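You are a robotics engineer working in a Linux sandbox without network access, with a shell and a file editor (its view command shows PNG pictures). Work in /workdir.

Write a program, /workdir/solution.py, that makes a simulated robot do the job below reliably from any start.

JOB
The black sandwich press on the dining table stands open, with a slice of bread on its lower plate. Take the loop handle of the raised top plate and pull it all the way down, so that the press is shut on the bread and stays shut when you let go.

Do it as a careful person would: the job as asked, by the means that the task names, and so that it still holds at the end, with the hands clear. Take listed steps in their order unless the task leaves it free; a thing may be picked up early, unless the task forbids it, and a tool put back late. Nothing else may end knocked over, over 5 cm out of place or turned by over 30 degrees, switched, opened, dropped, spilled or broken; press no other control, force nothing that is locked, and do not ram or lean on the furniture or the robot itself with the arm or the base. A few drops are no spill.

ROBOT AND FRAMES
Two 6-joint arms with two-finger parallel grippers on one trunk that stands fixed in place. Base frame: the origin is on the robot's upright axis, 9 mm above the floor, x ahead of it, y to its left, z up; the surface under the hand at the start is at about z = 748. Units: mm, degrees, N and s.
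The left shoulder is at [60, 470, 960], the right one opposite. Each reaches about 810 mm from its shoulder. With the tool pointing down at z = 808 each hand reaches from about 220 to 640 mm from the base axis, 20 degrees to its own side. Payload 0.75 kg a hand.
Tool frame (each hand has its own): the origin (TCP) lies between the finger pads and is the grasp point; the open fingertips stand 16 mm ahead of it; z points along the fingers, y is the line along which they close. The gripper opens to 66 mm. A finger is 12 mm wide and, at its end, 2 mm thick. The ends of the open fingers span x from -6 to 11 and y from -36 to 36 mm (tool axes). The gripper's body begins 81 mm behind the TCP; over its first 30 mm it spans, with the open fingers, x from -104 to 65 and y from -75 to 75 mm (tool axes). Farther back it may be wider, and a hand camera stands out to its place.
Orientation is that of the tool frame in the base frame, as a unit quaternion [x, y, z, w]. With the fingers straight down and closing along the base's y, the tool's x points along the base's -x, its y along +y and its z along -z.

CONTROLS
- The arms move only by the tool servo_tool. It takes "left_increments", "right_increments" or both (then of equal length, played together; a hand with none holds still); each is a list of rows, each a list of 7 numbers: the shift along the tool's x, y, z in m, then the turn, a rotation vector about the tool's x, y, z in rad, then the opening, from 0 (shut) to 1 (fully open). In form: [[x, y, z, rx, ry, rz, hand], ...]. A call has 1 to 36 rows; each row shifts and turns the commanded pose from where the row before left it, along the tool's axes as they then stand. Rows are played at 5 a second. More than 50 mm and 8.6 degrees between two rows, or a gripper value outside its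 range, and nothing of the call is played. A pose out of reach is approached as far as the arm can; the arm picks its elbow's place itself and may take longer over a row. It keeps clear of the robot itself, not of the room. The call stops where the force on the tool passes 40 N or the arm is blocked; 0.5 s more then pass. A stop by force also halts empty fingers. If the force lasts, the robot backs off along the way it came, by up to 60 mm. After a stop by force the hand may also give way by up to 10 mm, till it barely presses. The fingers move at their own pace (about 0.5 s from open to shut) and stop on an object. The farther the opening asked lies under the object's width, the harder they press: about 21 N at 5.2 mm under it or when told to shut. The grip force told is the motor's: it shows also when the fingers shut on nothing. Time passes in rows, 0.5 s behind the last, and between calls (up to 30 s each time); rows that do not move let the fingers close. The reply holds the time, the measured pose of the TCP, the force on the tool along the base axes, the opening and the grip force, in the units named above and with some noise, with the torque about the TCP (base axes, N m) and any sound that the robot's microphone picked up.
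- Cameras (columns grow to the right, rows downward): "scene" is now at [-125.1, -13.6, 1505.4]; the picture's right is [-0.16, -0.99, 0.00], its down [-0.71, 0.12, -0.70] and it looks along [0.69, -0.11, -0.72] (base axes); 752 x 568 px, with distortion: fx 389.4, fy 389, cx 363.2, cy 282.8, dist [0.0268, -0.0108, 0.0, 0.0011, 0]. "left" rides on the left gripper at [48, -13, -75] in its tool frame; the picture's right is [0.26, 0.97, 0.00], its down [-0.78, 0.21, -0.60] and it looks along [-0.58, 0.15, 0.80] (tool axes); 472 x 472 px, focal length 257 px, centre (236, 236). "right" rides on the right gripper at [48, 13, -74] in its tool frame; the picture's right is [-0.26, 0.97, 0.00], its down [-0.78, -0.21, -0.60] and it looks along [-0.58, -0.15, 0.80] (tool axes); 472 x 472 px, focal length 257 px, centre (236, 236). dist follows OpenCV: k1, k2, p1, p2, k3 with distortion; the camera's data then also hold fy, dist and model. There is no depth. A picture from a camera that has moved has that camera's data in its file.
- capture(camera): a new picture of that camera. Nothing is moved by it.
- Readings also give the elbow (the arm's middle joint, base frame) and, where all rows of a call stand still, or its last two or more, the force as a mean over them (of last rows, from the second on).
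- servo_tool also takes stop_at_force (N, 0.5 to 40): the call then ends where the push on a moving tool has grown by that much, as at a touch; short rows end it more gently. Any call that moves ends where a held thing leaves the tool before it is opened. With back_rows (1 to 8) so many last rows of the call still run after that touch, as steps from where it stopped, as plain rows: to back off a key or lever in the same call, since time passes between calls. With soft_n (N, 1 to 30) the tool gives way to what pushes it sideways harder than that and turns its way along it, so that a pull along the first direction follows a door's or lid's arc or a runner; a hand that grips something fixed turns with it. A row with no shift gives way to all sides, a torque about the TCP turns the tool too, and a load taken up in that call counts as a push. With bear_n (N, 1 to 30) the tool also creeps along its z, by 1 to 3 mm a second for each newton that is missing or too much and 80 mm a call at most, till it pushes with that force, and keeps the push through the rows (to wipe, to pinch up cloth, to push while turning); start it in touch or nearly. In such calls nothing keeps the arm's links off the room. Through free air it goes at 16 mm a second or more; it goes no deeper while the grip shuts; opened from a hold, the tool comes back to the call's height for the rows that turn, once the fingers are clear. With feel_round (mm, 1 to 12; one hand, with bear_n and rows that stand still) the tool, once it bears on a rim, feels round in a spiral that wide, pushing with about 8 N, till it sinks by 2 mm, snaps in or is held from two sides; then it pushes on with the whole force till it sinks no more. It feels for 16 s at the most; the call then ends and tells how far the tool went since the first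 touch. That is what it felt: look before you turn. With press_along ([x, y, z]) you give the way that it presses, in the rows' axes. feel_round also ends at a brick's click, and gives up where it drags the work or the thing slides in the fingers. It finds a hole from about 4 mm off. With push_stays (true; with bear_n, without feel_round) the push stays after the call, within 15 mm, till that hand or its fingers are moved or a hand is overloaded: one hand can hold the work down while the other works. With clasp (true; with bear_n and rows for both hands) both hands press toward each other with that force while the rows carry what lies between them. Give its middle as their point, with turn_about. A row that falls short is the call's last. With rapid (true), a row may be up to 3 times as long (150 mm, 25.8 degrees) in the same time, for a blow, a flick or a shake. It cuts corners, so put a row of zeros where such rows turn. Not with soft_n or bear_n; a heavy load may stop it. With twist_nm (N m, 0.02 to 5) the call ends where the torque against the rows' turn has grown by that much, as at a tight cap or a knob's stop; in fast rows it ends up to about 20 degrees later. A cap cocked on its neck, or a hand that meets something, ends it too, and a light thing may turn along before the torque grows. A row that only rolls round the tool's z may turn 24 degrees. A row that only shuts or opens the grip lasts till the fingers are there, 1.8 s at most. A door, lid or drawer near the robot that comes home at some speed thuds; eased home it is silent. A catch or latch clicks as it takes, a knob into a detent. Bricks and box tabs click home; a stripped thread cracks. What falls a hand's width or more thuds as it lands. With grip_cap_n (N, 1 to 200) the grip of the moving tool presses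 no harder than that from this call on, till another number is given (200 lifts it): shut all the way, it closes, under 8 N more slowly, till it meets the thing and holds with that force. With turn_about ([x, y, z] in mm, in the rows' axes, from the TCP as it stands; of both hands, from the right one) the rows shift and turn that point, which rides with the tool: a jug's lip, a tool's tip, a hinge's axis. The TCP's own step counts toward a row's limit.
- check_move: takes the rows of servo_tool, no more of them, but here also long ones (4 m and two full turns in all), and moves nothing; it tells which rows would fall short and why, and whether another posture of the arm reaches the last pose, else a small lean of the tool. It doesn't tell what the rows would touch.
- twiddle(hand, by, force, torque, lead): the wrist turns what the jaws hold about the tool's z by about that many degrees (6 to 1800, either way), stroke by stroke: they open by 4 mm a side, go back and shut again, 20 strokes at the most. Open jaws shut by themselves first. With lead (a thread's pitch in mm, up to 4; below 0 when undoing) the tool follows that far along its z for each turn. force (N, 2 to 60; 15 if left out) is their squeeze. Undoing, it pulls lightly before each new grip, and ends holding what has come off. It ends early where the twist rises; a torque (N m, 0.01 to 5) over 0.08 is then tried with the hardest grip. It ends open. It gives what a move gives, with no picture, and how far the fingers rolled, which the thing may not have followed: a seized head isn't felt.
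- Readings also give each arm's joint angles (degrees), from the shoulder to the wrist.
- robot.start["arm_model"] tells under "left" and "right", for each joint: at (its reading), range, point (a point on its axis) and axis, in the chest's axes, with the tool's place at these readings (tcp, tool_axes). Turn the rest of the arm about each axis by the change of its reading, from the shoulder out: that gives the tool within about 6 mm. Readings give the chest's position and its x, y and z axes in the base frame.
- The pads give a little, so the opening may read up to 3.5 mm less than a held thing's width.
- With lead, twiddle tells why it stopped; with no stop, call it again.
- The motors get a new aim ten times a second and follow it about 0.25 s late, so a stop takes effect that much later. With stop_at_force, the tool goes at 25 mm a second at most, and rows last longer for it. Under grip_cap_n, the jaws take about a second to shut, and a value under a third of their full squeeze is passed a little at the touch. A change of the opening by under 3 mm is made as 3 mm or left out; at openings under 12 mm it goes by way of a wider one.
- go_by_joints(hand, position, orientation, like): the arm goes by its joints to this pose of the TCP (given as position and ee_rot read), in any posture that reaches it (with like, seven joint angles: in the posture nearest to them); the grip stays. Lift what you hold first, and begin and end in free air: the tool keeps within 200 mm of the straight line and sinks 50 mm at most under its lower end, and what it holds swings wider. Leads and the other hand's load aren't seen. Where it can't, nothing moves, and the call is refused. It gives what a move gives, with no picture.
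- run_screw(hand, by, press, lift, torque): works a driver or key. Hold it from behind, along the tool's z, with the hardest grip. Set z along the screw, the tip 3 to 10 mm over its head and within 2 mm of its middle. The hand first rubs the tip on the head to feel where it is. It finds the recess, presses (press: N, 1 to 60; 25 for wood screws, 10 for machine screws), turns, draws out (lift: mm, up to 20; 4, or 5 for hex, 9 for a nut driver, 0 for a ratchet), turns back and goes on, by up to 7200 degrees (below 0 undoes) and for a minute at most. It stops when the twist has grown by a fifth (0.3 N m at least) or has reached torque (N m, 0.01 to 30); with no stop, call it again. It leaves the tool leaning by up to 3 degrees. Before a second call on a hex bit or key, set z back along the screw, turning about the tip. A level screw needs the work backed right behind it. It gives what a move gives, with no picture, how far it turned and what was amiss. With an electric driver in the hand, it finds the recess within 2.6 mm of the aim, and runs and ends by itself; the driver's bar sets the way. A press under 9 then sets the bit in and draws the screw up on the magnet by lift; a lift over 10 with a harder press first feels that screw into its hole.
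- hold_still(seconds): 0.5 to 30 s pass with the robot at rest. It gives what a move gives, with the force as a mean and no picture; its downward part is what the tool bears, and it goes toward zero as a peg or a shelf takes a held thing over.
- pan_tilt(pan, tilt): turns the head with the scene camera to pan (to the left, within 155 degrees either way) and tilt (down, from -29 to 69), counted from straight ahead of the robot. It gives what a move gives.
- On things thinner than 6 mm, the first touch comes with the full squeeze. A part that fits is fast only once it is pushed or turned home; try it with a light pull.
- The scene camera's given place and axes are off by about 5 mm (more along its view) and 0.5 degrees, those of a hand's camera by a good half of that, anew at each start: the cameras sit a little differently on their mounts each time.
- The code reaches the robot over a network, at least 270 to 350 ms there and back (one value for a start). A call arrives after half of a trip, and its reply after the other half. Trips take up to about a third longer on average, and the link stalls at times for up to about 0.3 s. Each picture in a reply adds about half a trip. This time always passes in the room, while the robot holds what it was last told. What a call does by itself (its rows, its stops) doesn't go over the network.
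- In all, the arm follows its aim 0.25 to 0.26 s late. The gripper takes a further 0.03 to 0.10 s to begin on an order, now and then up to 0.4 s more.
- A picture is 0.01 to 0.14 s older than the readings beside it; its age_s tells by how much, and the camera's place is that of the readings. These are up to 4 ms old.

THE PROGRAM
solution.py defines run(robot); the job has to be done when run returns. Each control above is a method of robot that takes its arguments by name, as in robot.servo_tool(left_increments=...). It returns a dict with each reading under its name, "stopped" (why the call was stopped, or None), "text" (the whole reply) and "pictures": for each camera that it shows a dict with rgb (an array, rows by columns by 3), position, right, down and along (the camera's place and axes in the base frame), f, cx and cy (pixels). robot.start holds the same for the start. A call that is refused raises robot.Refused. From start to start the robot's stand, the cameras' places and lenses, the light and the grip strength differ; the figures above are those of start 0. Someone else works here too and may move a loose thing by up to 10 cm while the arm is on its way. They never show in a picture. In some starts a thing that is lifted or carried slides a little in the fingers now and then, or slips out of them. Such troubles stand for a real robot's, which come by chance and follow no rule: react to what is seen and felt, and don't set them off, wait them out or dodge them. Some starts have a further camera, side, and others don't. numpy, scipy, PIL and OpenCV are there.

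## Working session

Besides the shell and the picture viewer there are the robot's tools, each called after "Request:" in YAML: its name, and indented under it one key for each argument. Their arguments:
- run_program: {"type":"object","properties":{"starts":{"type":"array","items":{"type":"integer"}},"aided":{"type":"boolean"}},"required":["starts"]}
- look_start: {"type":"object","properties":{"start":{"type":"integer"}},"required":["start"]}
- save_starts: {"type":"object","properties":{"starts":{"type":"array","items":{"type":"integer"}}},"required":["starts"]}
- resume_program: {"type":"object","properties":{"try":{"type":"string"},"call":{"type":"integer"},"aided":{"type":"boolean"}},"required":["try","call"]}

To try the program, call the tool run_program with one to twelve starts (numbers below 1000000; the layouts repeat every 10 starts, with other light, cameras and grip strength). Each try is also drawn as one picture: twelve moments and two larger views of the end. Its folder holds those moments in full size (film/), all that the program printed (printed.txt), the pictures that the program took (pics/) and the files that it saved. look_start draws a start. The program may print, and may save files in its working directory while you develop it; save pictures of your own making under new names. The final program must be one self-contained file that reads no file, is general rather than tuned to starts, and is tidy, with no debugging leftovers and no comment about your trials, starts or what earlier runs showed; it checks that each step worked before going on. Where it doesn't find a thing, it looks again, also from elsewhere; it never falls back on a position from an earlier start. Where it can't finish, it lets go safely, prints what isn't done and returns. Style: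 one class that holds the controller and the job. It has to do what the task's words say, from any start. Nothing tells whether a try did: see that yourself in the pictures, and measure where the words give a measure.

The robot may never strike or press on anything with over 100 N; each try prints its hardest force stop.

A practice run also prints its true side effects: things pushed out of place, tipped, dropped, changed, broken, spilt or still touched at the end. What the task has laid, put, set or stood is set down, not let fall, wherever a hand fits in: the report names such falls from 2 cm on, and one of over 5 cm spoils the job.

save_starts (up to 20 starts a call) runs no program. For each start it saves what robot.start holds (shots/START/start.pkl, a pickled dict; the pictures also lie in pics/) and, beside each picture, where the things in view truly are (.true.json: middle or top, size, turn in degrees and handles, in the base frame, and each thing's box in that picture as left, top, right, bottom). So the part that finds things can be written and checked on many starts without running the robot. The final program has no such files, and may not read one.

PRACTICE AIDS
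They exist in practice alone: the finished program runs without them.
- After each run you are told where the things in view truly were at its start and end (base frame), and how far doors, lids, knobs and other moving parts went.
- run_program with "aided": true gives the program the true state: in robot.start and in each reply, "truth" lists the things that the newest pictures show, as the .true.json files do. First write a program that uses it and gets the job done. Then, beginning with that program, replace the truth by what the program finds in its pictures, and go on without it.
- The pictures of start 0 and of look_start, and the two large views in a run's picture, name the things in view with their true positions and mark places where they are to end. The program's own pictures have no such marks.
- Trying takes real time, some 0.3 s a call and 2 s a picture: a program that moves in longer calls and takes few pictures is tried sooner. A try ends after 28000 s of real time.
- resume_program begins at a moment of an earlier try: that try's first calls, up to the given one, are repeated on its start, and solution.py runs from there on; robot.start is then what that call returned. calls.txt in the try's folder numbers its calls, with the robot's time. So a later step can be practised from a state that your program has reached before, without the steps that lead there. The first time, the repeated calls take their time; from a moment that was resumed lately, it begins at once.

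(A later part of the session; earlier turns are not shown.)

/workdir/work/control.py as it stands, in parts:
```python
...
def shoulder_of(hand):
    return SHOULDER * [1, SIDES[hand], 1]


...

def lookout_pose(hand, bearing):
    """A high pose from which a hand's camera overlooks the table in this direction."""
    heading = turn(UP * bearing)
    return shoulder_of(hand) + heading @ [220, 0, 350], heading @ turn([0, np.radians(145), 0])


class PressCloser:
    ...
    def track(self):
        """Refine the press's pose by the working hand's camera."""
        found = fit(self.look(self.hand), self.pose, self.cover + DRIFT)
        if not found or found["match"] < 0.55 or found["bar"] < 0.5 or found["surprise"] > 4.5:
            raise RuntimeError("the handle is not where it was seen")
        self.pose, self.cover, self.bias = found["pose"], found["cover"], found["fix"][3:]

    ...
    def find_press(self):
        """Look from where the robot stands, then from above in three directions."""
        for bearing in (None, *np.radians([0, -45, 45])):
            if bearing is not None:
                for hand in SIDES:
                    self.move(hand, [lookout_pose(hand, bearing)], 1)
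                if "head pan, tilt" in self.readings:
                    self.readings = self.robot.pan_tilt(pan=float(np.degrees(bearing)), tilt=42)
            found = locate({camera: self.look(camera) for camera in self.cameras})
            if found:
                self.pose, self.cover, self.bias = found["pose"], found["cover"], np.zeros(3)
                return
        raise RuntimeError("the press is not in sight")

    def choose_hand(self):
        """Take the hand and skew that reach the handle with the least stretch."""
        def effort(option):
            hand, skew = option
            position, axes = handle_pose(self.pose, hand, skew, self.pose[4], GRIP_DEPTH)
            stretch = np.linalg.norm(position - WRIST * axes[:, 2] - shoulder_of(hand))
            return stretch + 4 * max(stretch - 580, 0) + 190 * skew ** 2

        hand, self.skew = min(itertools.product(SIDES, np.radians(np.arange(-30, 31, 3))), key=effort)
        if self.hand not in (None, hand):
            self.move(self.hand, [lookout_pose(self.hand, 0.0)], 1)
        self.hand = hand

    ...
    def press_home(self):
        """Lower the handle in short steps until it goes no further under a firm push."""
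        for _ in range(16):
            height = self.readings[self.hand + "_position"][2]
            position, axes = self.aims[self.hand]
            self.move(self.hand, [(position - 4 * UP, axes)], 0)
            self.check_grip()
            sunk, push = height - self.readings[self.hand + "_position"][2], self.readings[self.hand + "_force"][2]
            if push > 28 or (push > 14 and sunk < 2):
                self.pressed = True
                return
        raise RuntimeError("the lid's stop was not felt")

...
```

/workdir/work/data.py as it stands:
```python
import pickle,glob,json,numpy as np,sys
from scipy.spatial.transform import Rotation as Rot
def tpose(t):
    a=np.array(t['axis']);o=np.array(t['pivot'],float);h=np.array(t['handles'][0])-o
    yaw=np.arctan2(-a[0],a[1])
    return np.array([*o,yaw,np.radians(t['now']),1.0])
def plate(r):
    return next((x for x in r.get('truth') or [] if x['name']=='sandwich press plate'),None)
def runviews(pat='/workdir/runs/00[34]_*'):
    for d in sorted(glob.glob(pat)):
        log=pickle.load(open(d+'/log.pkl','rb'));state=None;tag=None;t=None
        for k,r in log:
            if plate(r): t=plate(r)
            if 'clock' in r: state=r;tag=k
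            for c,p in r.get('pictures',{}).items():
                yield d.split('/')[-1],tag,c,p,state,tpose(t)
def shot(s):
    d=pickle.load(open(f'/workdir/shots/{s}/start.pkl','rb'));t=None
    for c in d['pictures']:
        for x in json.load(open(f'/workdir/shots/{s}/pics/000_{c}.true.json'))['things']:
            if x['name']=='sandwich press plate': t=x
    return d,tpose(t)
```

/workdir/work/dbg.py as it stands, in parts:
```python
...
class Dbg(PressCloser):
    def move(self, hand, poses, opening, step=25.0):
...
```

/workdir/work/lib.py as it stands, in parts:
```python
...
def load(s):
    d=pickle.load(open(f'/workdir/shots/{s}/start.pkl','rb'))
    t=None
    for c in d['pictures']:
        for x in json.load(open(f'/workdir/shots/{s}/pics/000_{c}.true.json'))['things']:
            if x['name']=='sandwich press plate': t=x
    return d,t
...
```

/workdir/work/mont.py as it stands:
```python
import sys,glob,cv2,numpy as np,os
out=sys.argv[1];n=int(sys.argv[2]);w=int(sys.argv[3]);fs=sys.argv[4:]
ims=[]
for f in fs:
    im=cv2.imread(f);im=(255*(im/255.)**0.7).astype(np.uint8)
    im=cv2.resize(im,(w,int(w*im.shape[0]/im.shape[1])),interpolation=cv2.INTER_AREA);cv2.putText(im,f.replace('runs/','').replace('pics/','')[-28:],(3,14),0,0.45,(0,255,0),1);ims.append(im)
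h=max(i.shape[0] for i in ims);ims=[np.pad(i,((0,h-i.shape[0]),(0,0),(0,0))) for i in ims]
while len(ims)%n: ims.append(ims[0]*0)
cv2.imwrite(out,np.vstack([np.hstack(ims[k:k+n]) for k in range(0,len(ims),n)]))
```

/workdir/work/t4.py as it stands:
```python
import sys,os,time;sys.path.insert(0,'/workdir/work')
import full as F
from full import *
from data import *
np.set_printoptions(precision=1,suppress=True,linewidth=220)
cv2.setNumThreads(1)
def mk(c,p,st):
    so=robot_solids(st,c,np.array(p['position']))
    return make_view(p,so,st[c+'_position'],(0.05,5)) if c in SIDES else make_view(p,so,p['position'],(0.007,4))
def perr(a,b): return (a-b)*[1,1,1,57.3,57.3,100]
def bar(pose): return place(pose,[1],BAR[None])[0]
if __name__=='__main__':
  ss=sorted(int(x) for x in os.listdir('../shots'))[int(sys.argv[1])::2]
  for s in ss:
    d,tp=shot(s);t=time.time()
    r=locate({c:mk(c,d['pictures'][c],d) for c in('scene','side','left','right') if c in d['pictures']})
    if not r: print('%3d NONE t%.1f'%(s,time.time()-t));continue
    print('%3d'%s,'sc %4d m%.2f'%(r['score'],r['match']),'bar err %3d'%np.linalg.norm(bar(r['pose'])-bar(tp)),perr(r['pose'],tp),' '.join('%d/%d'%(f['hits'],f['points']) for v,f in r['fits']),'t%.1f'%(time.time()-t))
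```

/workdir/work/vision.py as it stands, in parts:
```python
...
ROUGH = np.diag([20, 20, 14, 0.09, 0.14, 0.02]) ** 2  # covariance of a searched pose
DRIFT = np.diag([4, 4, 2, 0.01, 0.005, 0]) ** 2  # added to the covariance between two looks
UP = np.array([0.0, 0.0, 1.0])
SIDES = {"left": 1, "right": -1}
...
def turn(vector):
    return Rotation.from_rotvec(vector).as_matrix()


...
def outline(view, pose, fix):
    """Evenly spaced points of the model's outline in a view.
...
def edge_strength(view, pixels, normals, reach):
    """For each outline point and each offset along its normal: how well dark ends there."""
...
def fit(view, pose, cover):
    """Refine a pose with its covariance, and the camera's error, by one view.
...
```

```bash
cd /workdir; head -22 runs/009_start10/printed.txt | cut -c1-230; echo; head -30 runs/009_start142/printed.txt | cut -c1-230; cat runs/009_start142/calls.txt | head -30
```

```text
  find_press   t 11.9 l [ 281.   467.9 1303.3] lag [-1.   2.1  6.7] F [1.9, -2.0, -3.6] op 66.0  
  find_press   t 14.1 r [ 282.  -470.9 1303.4] lag [-2.   0.9  6.6] F [0.4, 1.5, -4.0] op 66.0  
  find_press   t 25.6 l [ 212.5  316.3 1308.9] lag [ 3.1 -1.9  1.1] F [-2.5, 5.1, -13.0] op 66.0  
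  find_press   t 28.0 r [ 211.2 -621.5 1308.9] lag [ 4.4 -4.1  1.1] F [-3.5, 4.9, -11.9] op 66.0  
  found [563.9 -90.3 814.7  -4.6  99.8  99.4]
  hand right -14.999999999999998
  approach     t 37.8 r [ 446.7 -137.5 1179. ] lag [2.9 0.6 4.4] F [-9.5, -9.4, -5.8] op 66.0  
  track (array([566. , -89.8, 818. ,  -4.7,  99.9,  99.3]), array([ 3.7, -0.3, -1.2,  0.7,  0.5,  1.7]), 'm0.85 n141 b0.96 s1.5')
  approach     t 40.1 r [ 529.1 -112.7 1155.5] lag [ 4.5 -1.6  3.1] F [-11.2, -10.7, -4.3] op 66.0  
  track (array([567.6, -88.9, 818.7,  -4.7, 100. ,  99.3]), array([ 3.5, -0.2, -0.6,  0.8,  0.4,  0.9]), 'm0.76 n136 b1.00 s1.3')
  approach     t 42.1 r [ 593.  -102.4 1129.4] lag [ 3.4 -1.4  4.3] F [-15.3, -12.1, -4.0] op 66.0  
  track (array([568.3, -86. , 819.1,  -5. , 100. ,  99.3]), array([ 3. , -0.2, -1.9,  0.3,  1.6,  0.6]), 'm0.74 n146 b0.93 s1.4')
  approach     t 44.9 r [ 640.1  -88.3 1112.3] lag [ 2.  -2.   4.2] F [-18.1, -16.3, -5.6] op 53.0  
  take_handle  t 46.1 r [ 640.6  -88.3 1108.6] lag [ 1.5 -2.   7.9] F [-11.3, -10.5, -0.7] op 18.0  
  pull_down    t 49.3 r [ 516.6  -78.4 1105. ] lag [-4.8  1.3  4.7] F [10.7, 11.5, 7.0] op 16.8  
  pull_down    t 52.5 r [ 402.1  -68.9 1044.2] lag [-6.1  2.7  8.2] F [3.6, 5.1, 3.8] op 15.5  
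  pull_down    t 55.7 r [320.  -63.9 949.3] lag [-7.6  5.7  0.9] F [7.4, 4.7, 0.4] op 14.8  
  pull_down    t 58.8 r [282.2 -60.8 829.1] lag [-4.9  6.4  3.8] F [0.1, -3.5, 2.4] op 13.5  
  press_home   t 59.8 r [281.4 -60.9 824.6] lag [-4.1  6.5  4.3] F [-2.3, -8.3, 3.8] op 13.5  
  press_home   t 60.8 r [281.5 -60.9 821.2] lag [-4.2  6.5  3.7] F [-1.5, -1.1, 4.3] op 13.2  
  press_home   t 61.9 r [281.1 -60.7 817.2] lag [-3.8  6.3  3.7] F [-1.1, -2.2, 4.0] op 13.2  
  press_home   t 62.9 r [280.9 -60.6 813.2] lag [-3.6  6.2  3.7] F [-3.7, -6.5, 6.0] op 13.2  

  find_press   t 10.8 l [ 282.7  470.4 1303.3] lag [-2.7 -0.4  6.7] F [1.7, 3.1, -9.2] op 66.1  
  find_press   t 13.0 r [ 282.3 -469.5 1303.6] lag [-2.3 -0.5  6.4] F [1.2, 3.0, -6.4] op 66.1  
  find_press   t 25.7 l [ 211.6  318.  1308.3] lag [ 4.  -3.6  1.7] F [-3.6, 6.4, -16.0] op 66.1  
  find_press   t 28.1 r [ 211.8 -622.3 1308. ] lag [ 3.8 -3.3  2. ] F [-2.0, 5.2, -15.2] op 66.1  
  find_press   t 41.5 l [ 212.1  623.  1308.2] lag [3.5 2.6 1.8] F [-2.9, -5.4, -15.9] op 66.1  
  find_press   t 45.5 r [ 211.9 -317.4 1308.5] lag [3.7 3.  1.5] F [-2.5, -5.2, -14.7] op 66.1  
  found [ 611.2 -143.9  812.9   -5.   101.9   99.4]
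  hand right -12.000000000000002
  approach     t 53.6 r [ 501.2 -172.3 1175.4] lag [ 2.9 -0.7  2.1] F [-7.2, -5.9, -2.0] op 66.1  
  track (array([ 603.1, -138.9,  824.7,   -4.9,  101.5,   98.8]), array([ 1.3, -1.1,  1.1, -3.1,  1.5,  5.9]), 'm0.69 n115 b0.91 s2.5')
  approach     t 55.6 r [ 570.2 -158.  1159.9] lag [ 2.9 -0.5  3.5] F [-14.2, -10.8, -6.1] op 66.1  
  track (array([ 604. , -137.8,  829. ,   -4.8,  101.3,   98.8]), array([ 1.2, -0.6,  0.8, -0.4,  0. ,  4.4]), 'm0.58 n110 b0.83 s1.3')
  approach     t 57.6 r [ 633.8 -149.2 1141.2] lag [ 2.1 -1.   3.3] F [-16.8, -13.8, -6.7] op 66.1  
  track (array([ 605.6, -137.8,  830.4,   -4.9,  100.9,   98.9]), array([ 0.9, -2.1, -0.2, -0.3,  0.1,  2.4]), 'm0.61 n121 b0.80 s1.1')
  approach     t 60.2 r [ 681.3 -140.1 1122.9] lag [ 1.  -3.7  3.4] F [-23.1, -17.2, -8.7] op 52.9  
  take_handle  t 61.4 r [ 682.2 -139.6 1118.2] lag [ 0.1 -4.2  8.1] F [-7.2, -4.5, 0.3] op 18.0  
  pull_down    t 64.8 r [ 555.7 -125.8 1113.1] lag [-3.  -5.5  9.3] F [14.4, 14.9, 7.8] op 16.7  
  pull_down    t 68.0 r [ 436.7 -113.  1048.2] lag [-1.1 -7.7 17.7] F [12.9, 18.2, -1.8] op 15.5  
  pull_down    t 71.2 r [ 354.5 -112.5  955.1] lag [-3.5 -0.4  8.5] F [9.4, 12.6, -4.1] op 14.8  
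  pull_down    t 74.2 r [ 315.2 -110.   845.4] lag [0.2 0.7 0.2] F [-2.0, 0.9, 3.6] op 13.9  
  press_home   t 75.2 r [ 314.8 -109.7  840.6] lag [0.6 0.4 1. ] F [-2.9, -0.4, 4.4] op 13.9  
  press_home   t 76.2 r [ 314.1 -110.1  836.4] lag [1.3 0.8 1.2] F [-5.1, 0.1, 4.8] op 13.9  
  press_home   t 77.2 r [ 313.7 -109.8  832.1] lag [1.7 0.5 1.5] F [-3.9, -0.2, 4.7] op 13.9  
  press_home   t 78.2 r [ 313.2 -109.7  827.3] lag [2.2 0.4 2.3] F [-5.9, -1.0, 4.8] op 13.7  
  press_home   t 79.2 r [ 312.8 -109.6  823.4] lag [2.6 0.3 2.2] F [-6.2, -0.6, 5.8] op 13.7  
  press_home   t 80.3 r [ 312.4 -109.5  820. ] lag [3.  0.2 1.6] F [-7.4, -1.7, 6.5] op 13.7  
  press_home   t 81.3 r [ 312.4 -109.2  817.2] lag [ 3.  -0.1  0.4] F [-10.1, -4.7, 8.8] op 13.7  
  press_home   t 82.3 r [ 312.4 -109.1  815.3] lag [ 3.  -0.2 -1.7] F [-8.3, -5.1, 12.0] op 13.7  
  press_home   t 83.2 r [ 312.2 -108.6  812.3] lag [ 3.2 -0.7 -2.7] F [-10.3, -6.9, 13.7] op 13.7  
  press_home   t 84.2 r [ 312.6 -107.9  810.7] lag [ 2.8 -1.4 -5.1] F [-12.8, -6.8, 17.5] op 13.7  
1 0.2 s capture
2 0.6 s capture
3 1.0 s capture
4 10.8 s servo_tool
5 13.0 s servo_tool
6 13.3 s capture
7 13.7 s capture
8 14.2 s capture
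9 25.7 s servo_tool
10 28.1 s servo_tool
11 28.4 s capture
12 28.9 s capture
13 29.3 s capture
14 41.5 s servo_tool
15 45.5 s servo_tool
16 45.8 s capture
17 46.2 s capture
18 46.7 s capture
19 53.6 s servo_tool
20 53.9 s capture
21 55.6 s servo_tool
22 55.9 s capture
23 57.6 s servo_tool
24 57.9 s capture
25 60.2 s servo_tool
26 61.4 s servo_tool
27 64.8 s servo_tool
28 68.0 s servo_tool
29 71.2 s servo_tool
30 74.2 s servo_tool
```

View /workdir/runs/009_start142/film.png

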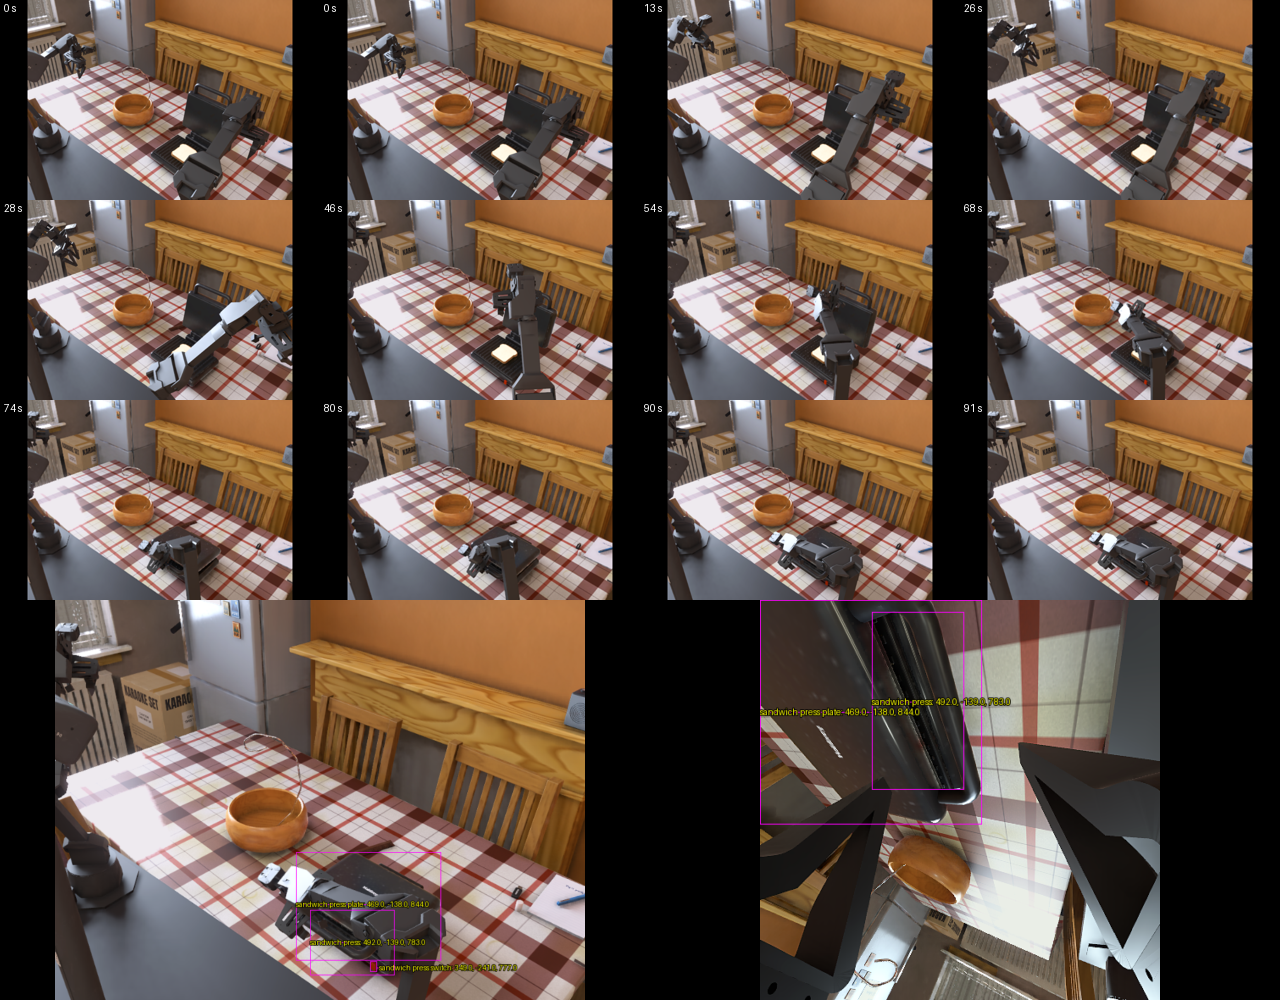

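```bash
cd /workdir; ls runs/009_start142/pics | head -40 | tr '\n' ' '; python3 work/mont.py work/z.png 4 360 $(ls runs/009_start142/pics/*left.png runs/009_start142/pics/*right.png | grep -E '/0(0[1-9]|1[0-8])_') $(ls runs/009_start10/pics/*left.png runs/009_start10/pics/*right.png | grep -E '/0(0[6-9]|1[0-3])_')
```

```text
000_left.json 000_left.png 000_right.json 000_right.png 000_scene.json 000_scene.png 001_scene.json 001_scene.png 002_left.json 002_left.png 003_right.json 003_right.png 007_scene.json 007_scene.png 008_left.json 008_left.png 009_right.json 009_right.png 013_scene.json 013_scene.png 014_left.json 014_left.png 015_right.json 015_right.png 019_scene.json 019_scene.png 020_left.json 020_left.png 021_right.json 021_right.png 024_right.json 024_right.png 026_right.json 026_right.png 028_right.json 028_right.png 054_scene.json 054_scene.png 055_right.json 055_right.png 
```

View /workdir/work/z.png

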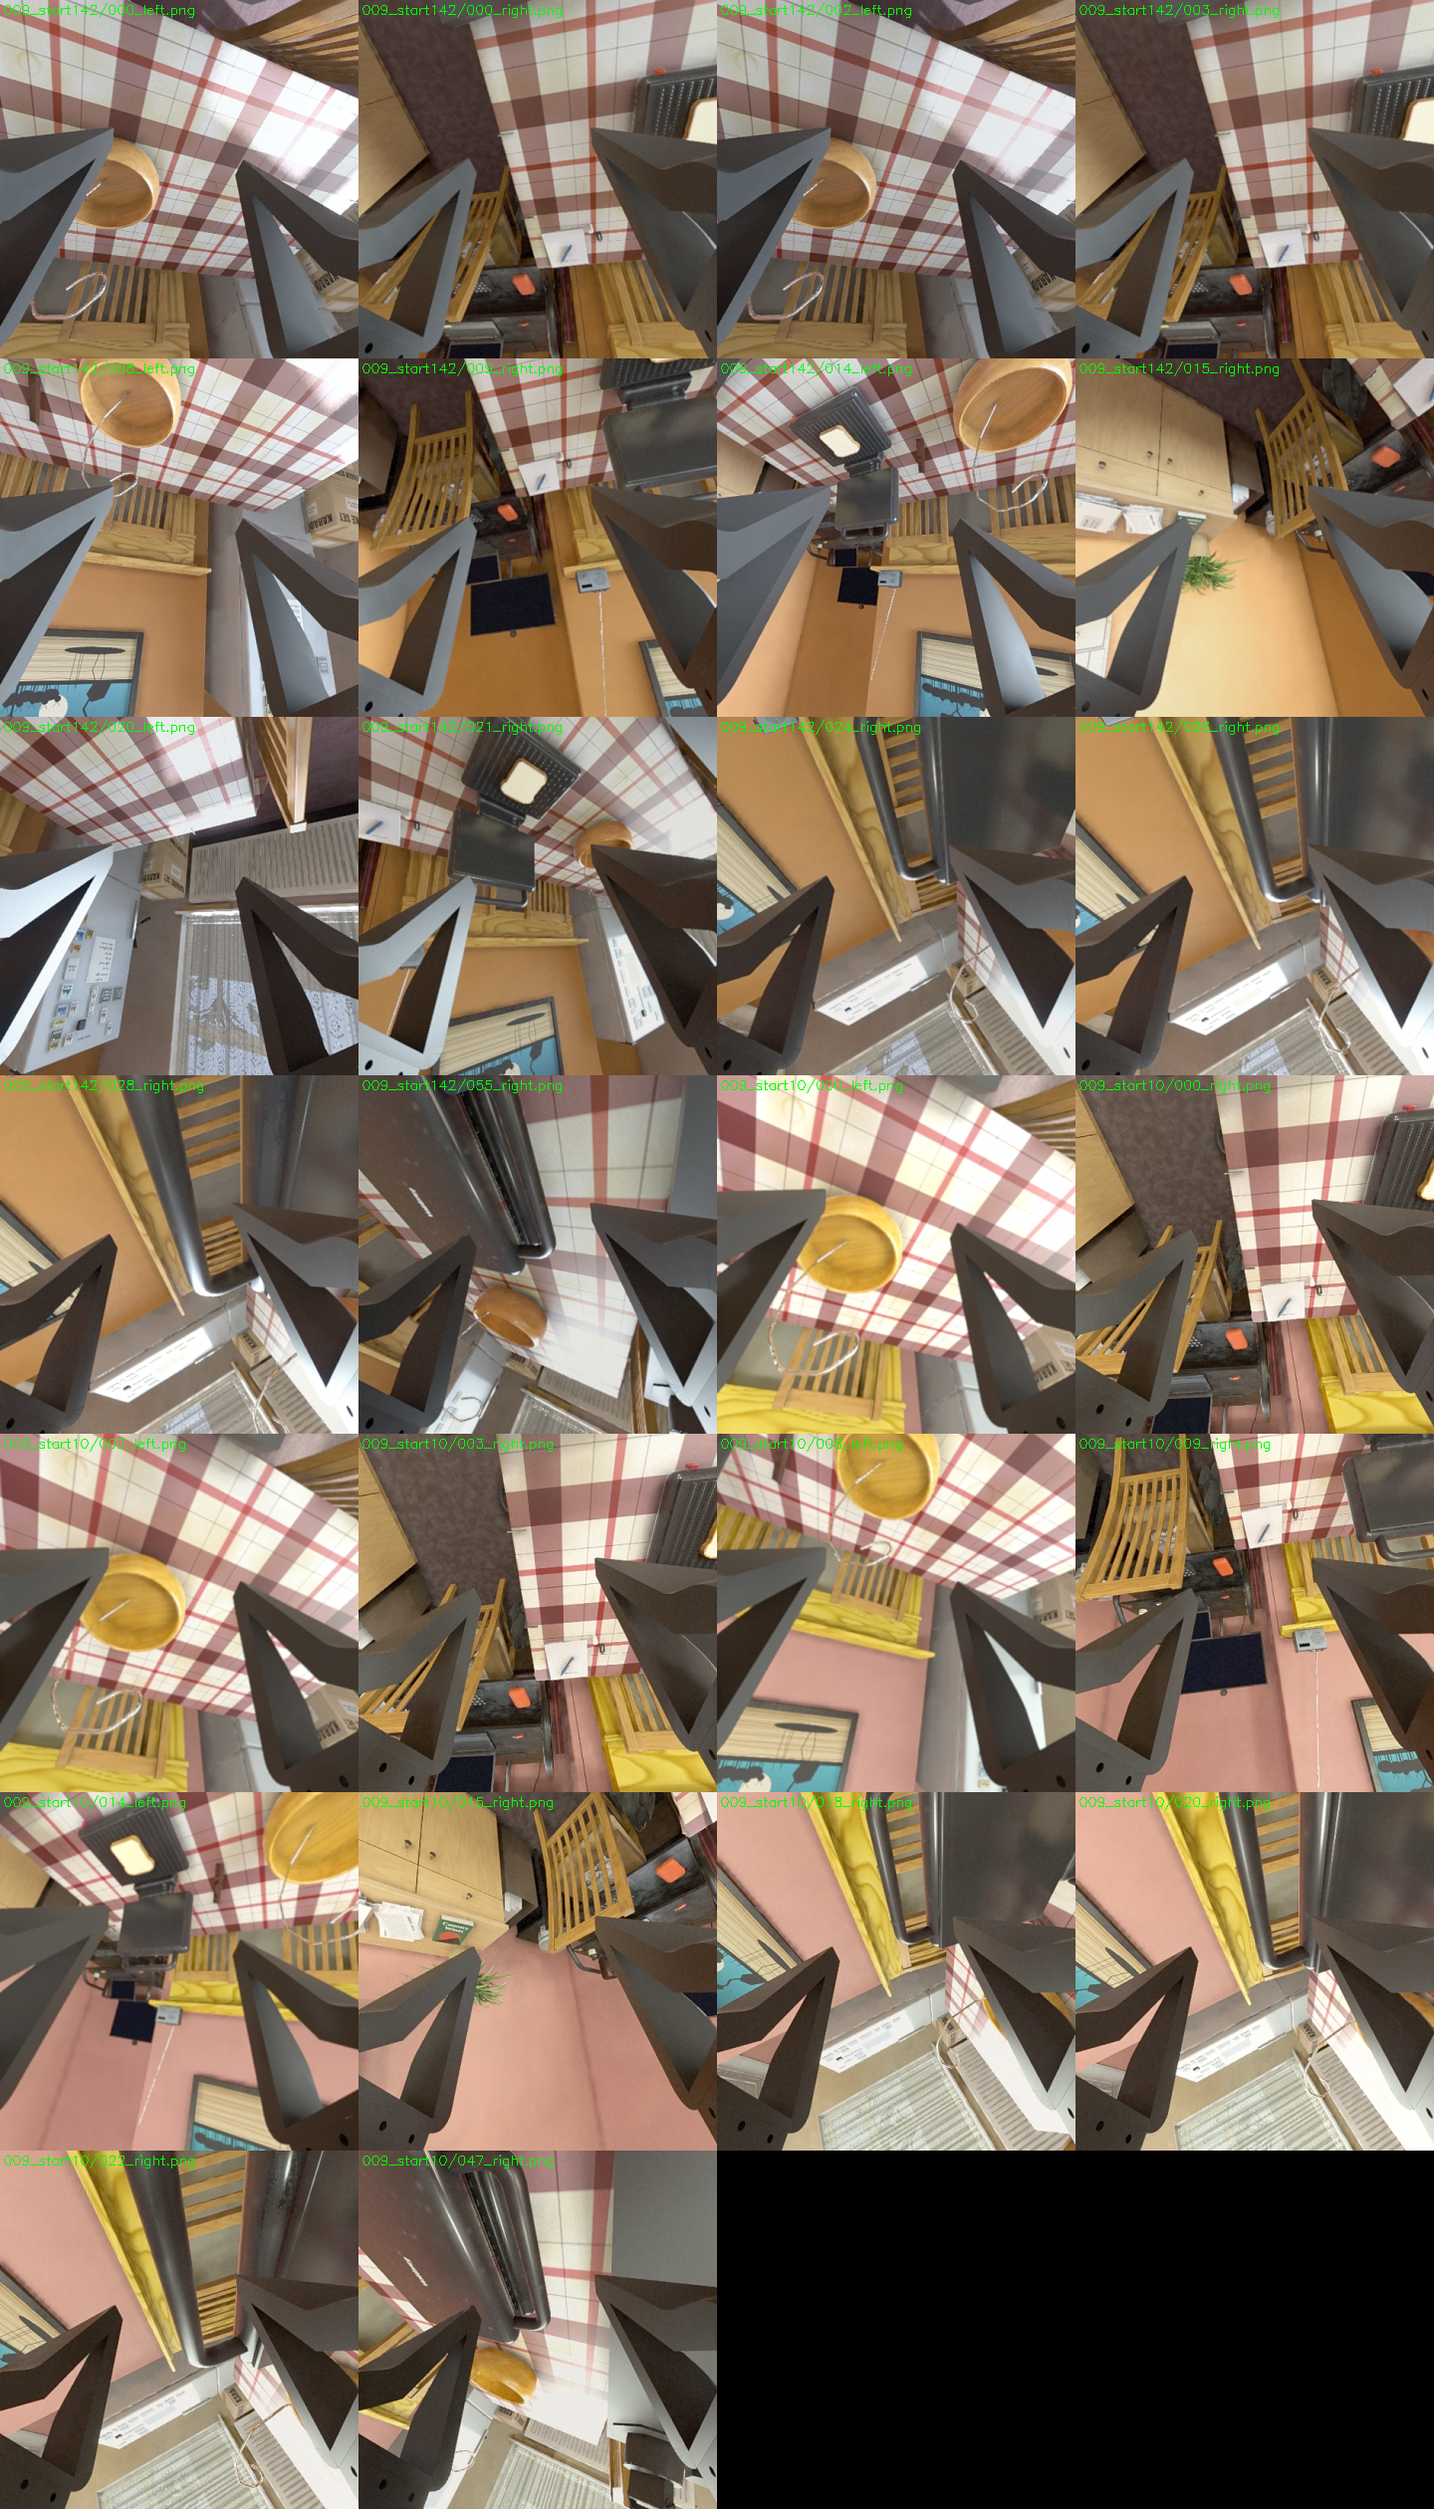

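```bash
cd /workdir/work; cat > rp.py <<'E'
from t4 import *
import pickle,glob
def draw(v,pose,fix,txt='',size=None):
    im=(255*(v['rgb'][:,:,::-1]/255.)**0.65).astype(np.uint8).copy()
    pa,fr,pt,px,n=outline(v,pose,fix)
    if len(px):
        h=edge_strength(v,px,n,2).max(1)>0.33
        for u,k in zip(px,h): cv2.circle(im,(int(u[0]*8),int(u[1]*8)),7,(0,255,0) if k else (0,0,255),-1,cv2.LINE_AA,3)
    if size: im=cv2.resize(im,size,interpolation=cv2.INTER_AREA)
    cv2.putText(im,txt,(3,14),0,0.45,(0,255,255),1)
    return im
def sheet(ims,n,f='/workdir/work/z.png'):
    ims=list(ims)
    while len(ims)%n: ims.append(ims[0]*0)
    cv2.imwrite(f,np.vstack([np.hstack(ims[k:k+n]) for k in range(0,len(ims),n)]))
def groups(run):
    """lists of (camera, picture, readings) taken between moves"""
    log=pickle.load(open(run+'/log.pkl','rb'));out=[];cur=[]
    for k,r in log:
        if k in('start','move'):
            st=r
            if cur: out.append(cur);cur=[]
        elif k.startswith('look'): cur.append((k[5:],r,st))
    if cur: out.append(cur)
    return out
E
python3 - <<'E'
from rp import *
ims=[]
tp=shot(142)[1]
G=groups('../runs/009_start142')
for g in G[:4]:
    for c,p,st in g:
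        v=mk(c,p,st);f=fit(v,tp,ROUGH)
        print(c,f and (perr(f['pose'],tp),f['fix']*np.repeat([57.3,1],3),f['hits'],f['points']))
        if f: ims.append(draw(v,f['pose'],f['fix'],c,(472,472)))
    print()
pose,cov=tp,ROUGH
for g in G[4:7]:
    c,p,st=g[0];v=mk(c,p,st);f=fit(v,pose,cov);pose,cov=f['pose'],f['cover']+DRIFT
    print(perr(f['pose'],tp),f['fix']*np.repeat([57.3,1],3),f['hits'],f['points']);ims.append(draw(v,f['pose'],f['fix'],c,(472,472)))
sheet(ims,4)
E
```

```text
scene (array([  1.1, -10.2,  -3. ,   0.8,   0.2,  -0.2]), array([-0.1,  0. , -0.1,  0. , -0.4, -0.2]), np.int64(101), 151)
left None
right None

scene (array([  1.3, -10.5,  -2.6,   0.8,  -0. ,  -0.1]), array([-0.1,  0. , -0.1,  0.1, -0.4, -0.2]), np.int64(67), 99)
left None
right (array([ 8.7,  5.7,  0.9,  0.4,  3. , -0.4]), array([-0.5, -2.3, -0.2,  0.5,  0.4,  0.1]), np.int64(50), 65)

scene (array([ -3.9, -12.6,  -2.1,   0.3,   0.7,   0.7]), array([-0.1,  0.1, -0.1, -0.2, -0.5, -0.2]), np.int64(66), 128)
left (array([  3. , -12.2,  -5.8,   2.1, -14.5,  -1.4]), array([-1.4,  1.5, -0.6,  0.2, -0.8, -0.7]), np.int64(70), 143)
right None

scene (array([ 0.1, -6.4, -4.3,  1. ,  0.9, -0.5]), array([-0.2, -0.1, -0. ,  0. , -0.3, -0.3]), np.int64(69), 108)
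left None
right (array([ 6.5,  9.1, -0.8, -0.6,  2. , -0.6]), array([ 1.2, -2.4,  0.7,  0.4,  0.6, -0.1]), np.int64(153), 171)

[-4.9 14.8  7.3 -0.2  0.2  0.5] [ 0.9  0.2  0.6 -0.3  0.9  0.9] 115 166
[-5.  16.1  8.1 -0.2  0.8  0.6] [ 0.9  0.7  0.3  0.7 -0.3  1.2] 111 191
[-2.8 14.   7.8  0.   0.2  0.6] [ 0.8 -1.4  0.1  0.1 -0.4 -0.7] 119 196
```

View /workdir/work/z.png

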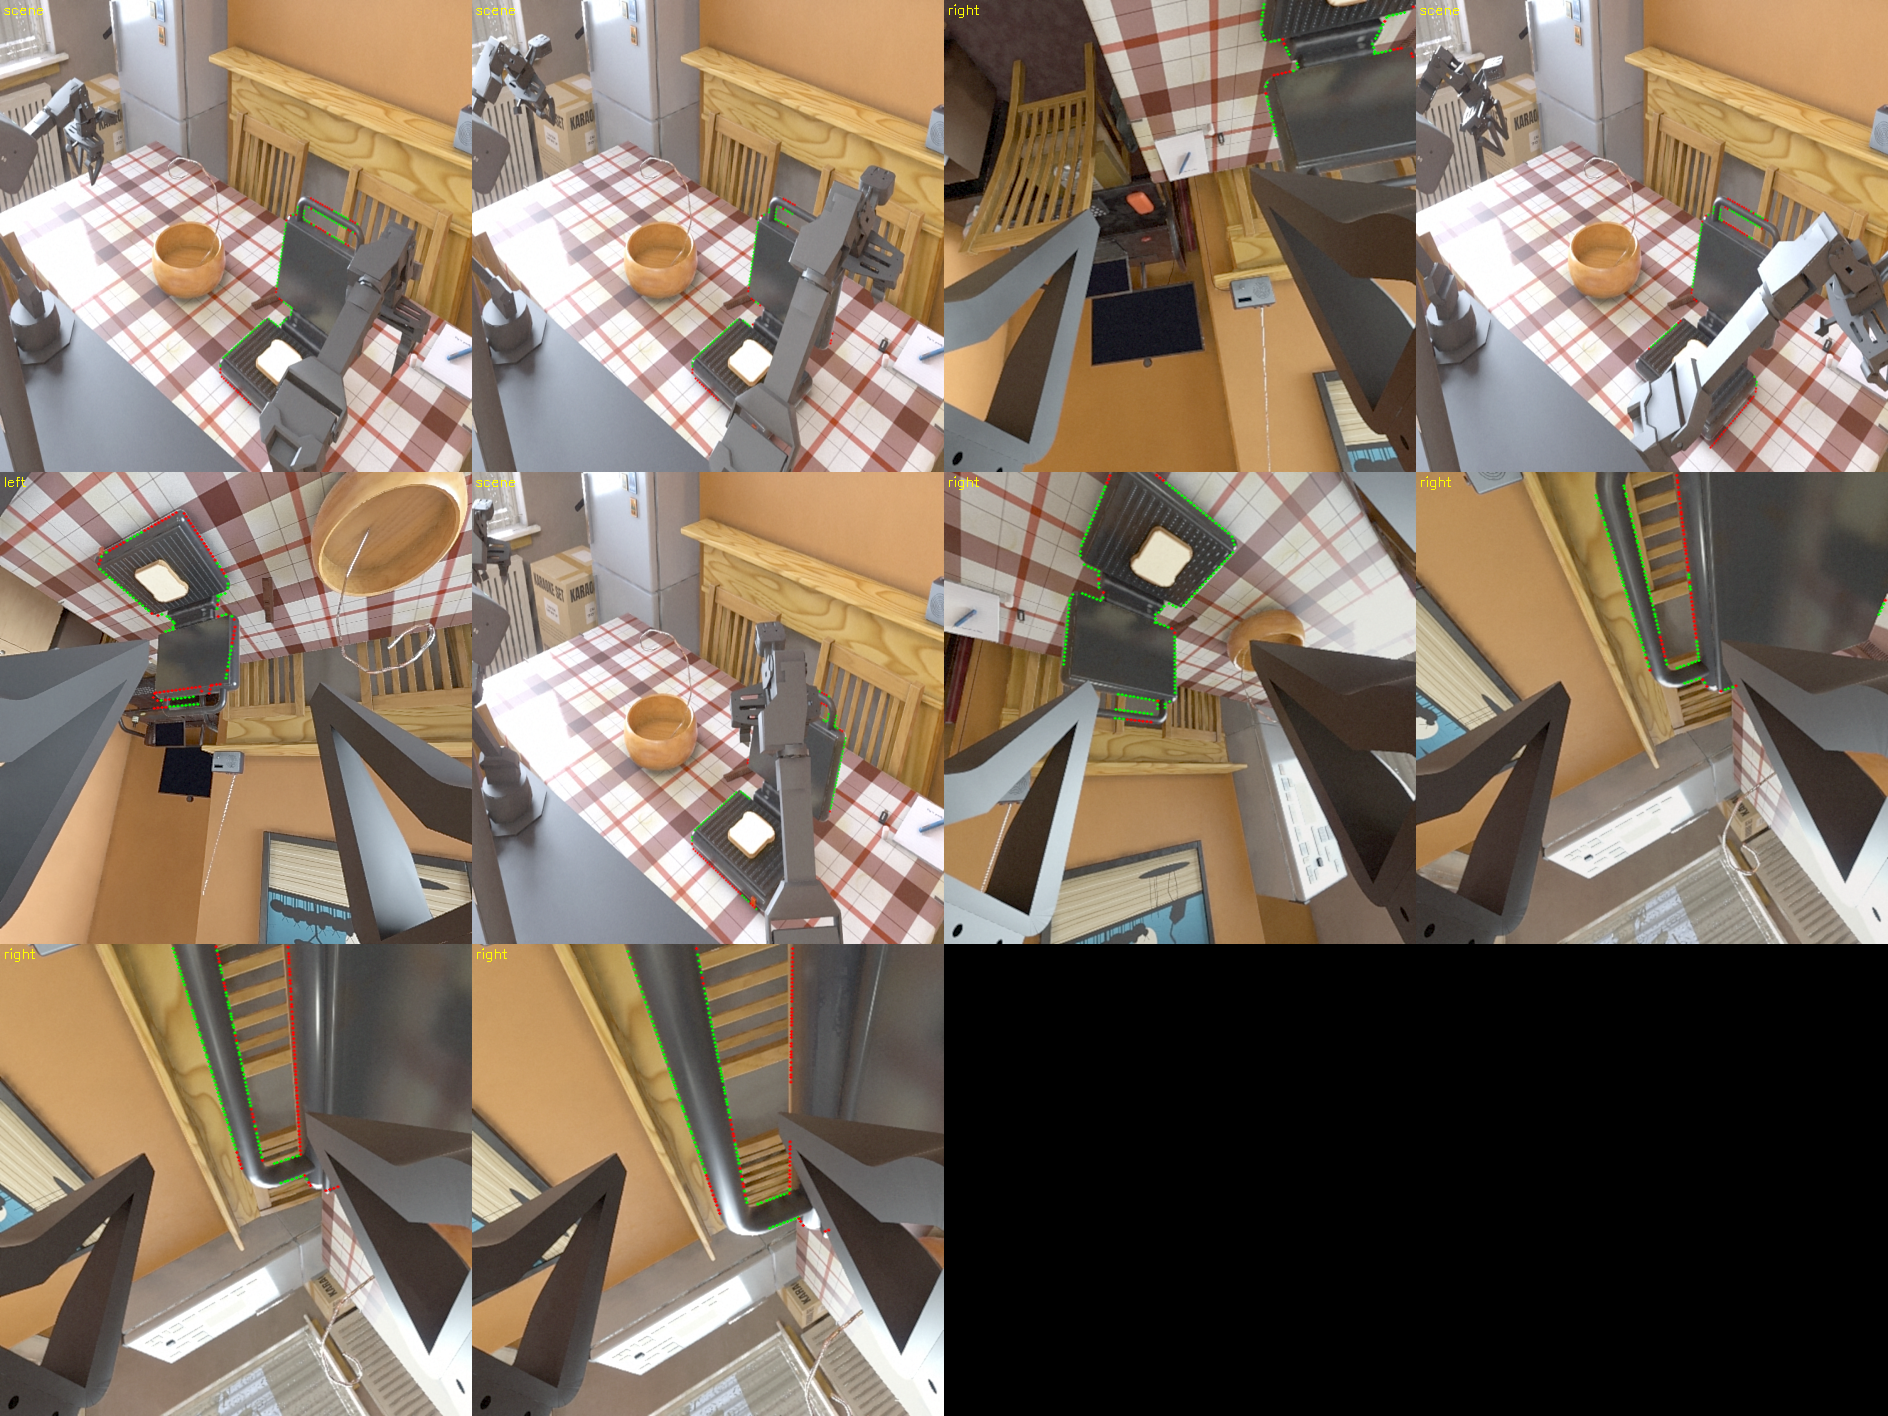

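```bash
cd /workdir/work; python3 - <<'E'
s=open('control.py').read()
s=s.replace('''def lookout_pose(hand, bearing):
    """A high pose from which a hand's camera overlooks the table in this direction."""
    heading = turn(UP * bearing)
    return shoulder_of(hand) + heading @ [220, 0, 350], heading @ turn([0, np.radians(145), 0])
''','''def lookout_pose(hand, outward):
    """A high pose from which a hand's camera overlooks the table, so many degrees to its side."""
    heading = turn(UP * SIDES[hand] * np.radians(outward))
    return shoulder_of(hand) + heading @ [220, 0, 320], heading @ turn([0, np.radians(158), 0])
''')
s=s.replace('''        for bearing in (None, *np.radians([0, -45, 45])):
            if bearing is not None:
                for hand in SIDES:
                    self.move(hand, [lookout_pose(hand, bearing)], 1)
                if "head pan, tilt" in self.readings:
                    self.readings = self.robot.pan_tilt(pan=float(np.degrees(bearing)), tilt=42)
''','''        for outward, pan in ((None, None), (-40, 0), (0, 45), (40, -45)):
            if outward is not None:
                for hand in SIDES:
                    self.move(hand, [lookout_pose(hand, outward)], 1)
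                if "head pan, tilt" in self.readings:
                    self.readings = self.robot.pan_tilt(pan=pan, tilt=42)
''')
s=s.replace('lookout_pose(self.hand, 0.0)','lookout_pose(self.hand, 0)')
s=s.replace('found["match"] < 0.55 or found["bar"] < 0.5','found["match"] < 0.4 or found["bar"] < 0.5')
s=s.replace('for _ in range(16):','for _ in range(20):')
open('control.py','w').write(s)
E
cat vision.py control.py > full.py; cat full.py dbg.py > ../solution.py
cat > rep.py <<'E'
import sys,glob,re
for d in sorted(glob.glob('/workdir/runs/'+sys.argv[1]+'*')):
    print('==',d.split('/')[-1])
    for l in open(d+'/printed.txt'):
        l=l.rstrip()
        if l.startswith('  track'): l='  track '+l[l.rfind("'m"):] if "'m" in l else l
        if re.match(sys.argv[2] if len(sys.argv)>2 else r'  (track|found|hand|check|pull|take)|Set|Done|Not|The',l): print(l[:170])
E
```

```text
(no output)
```

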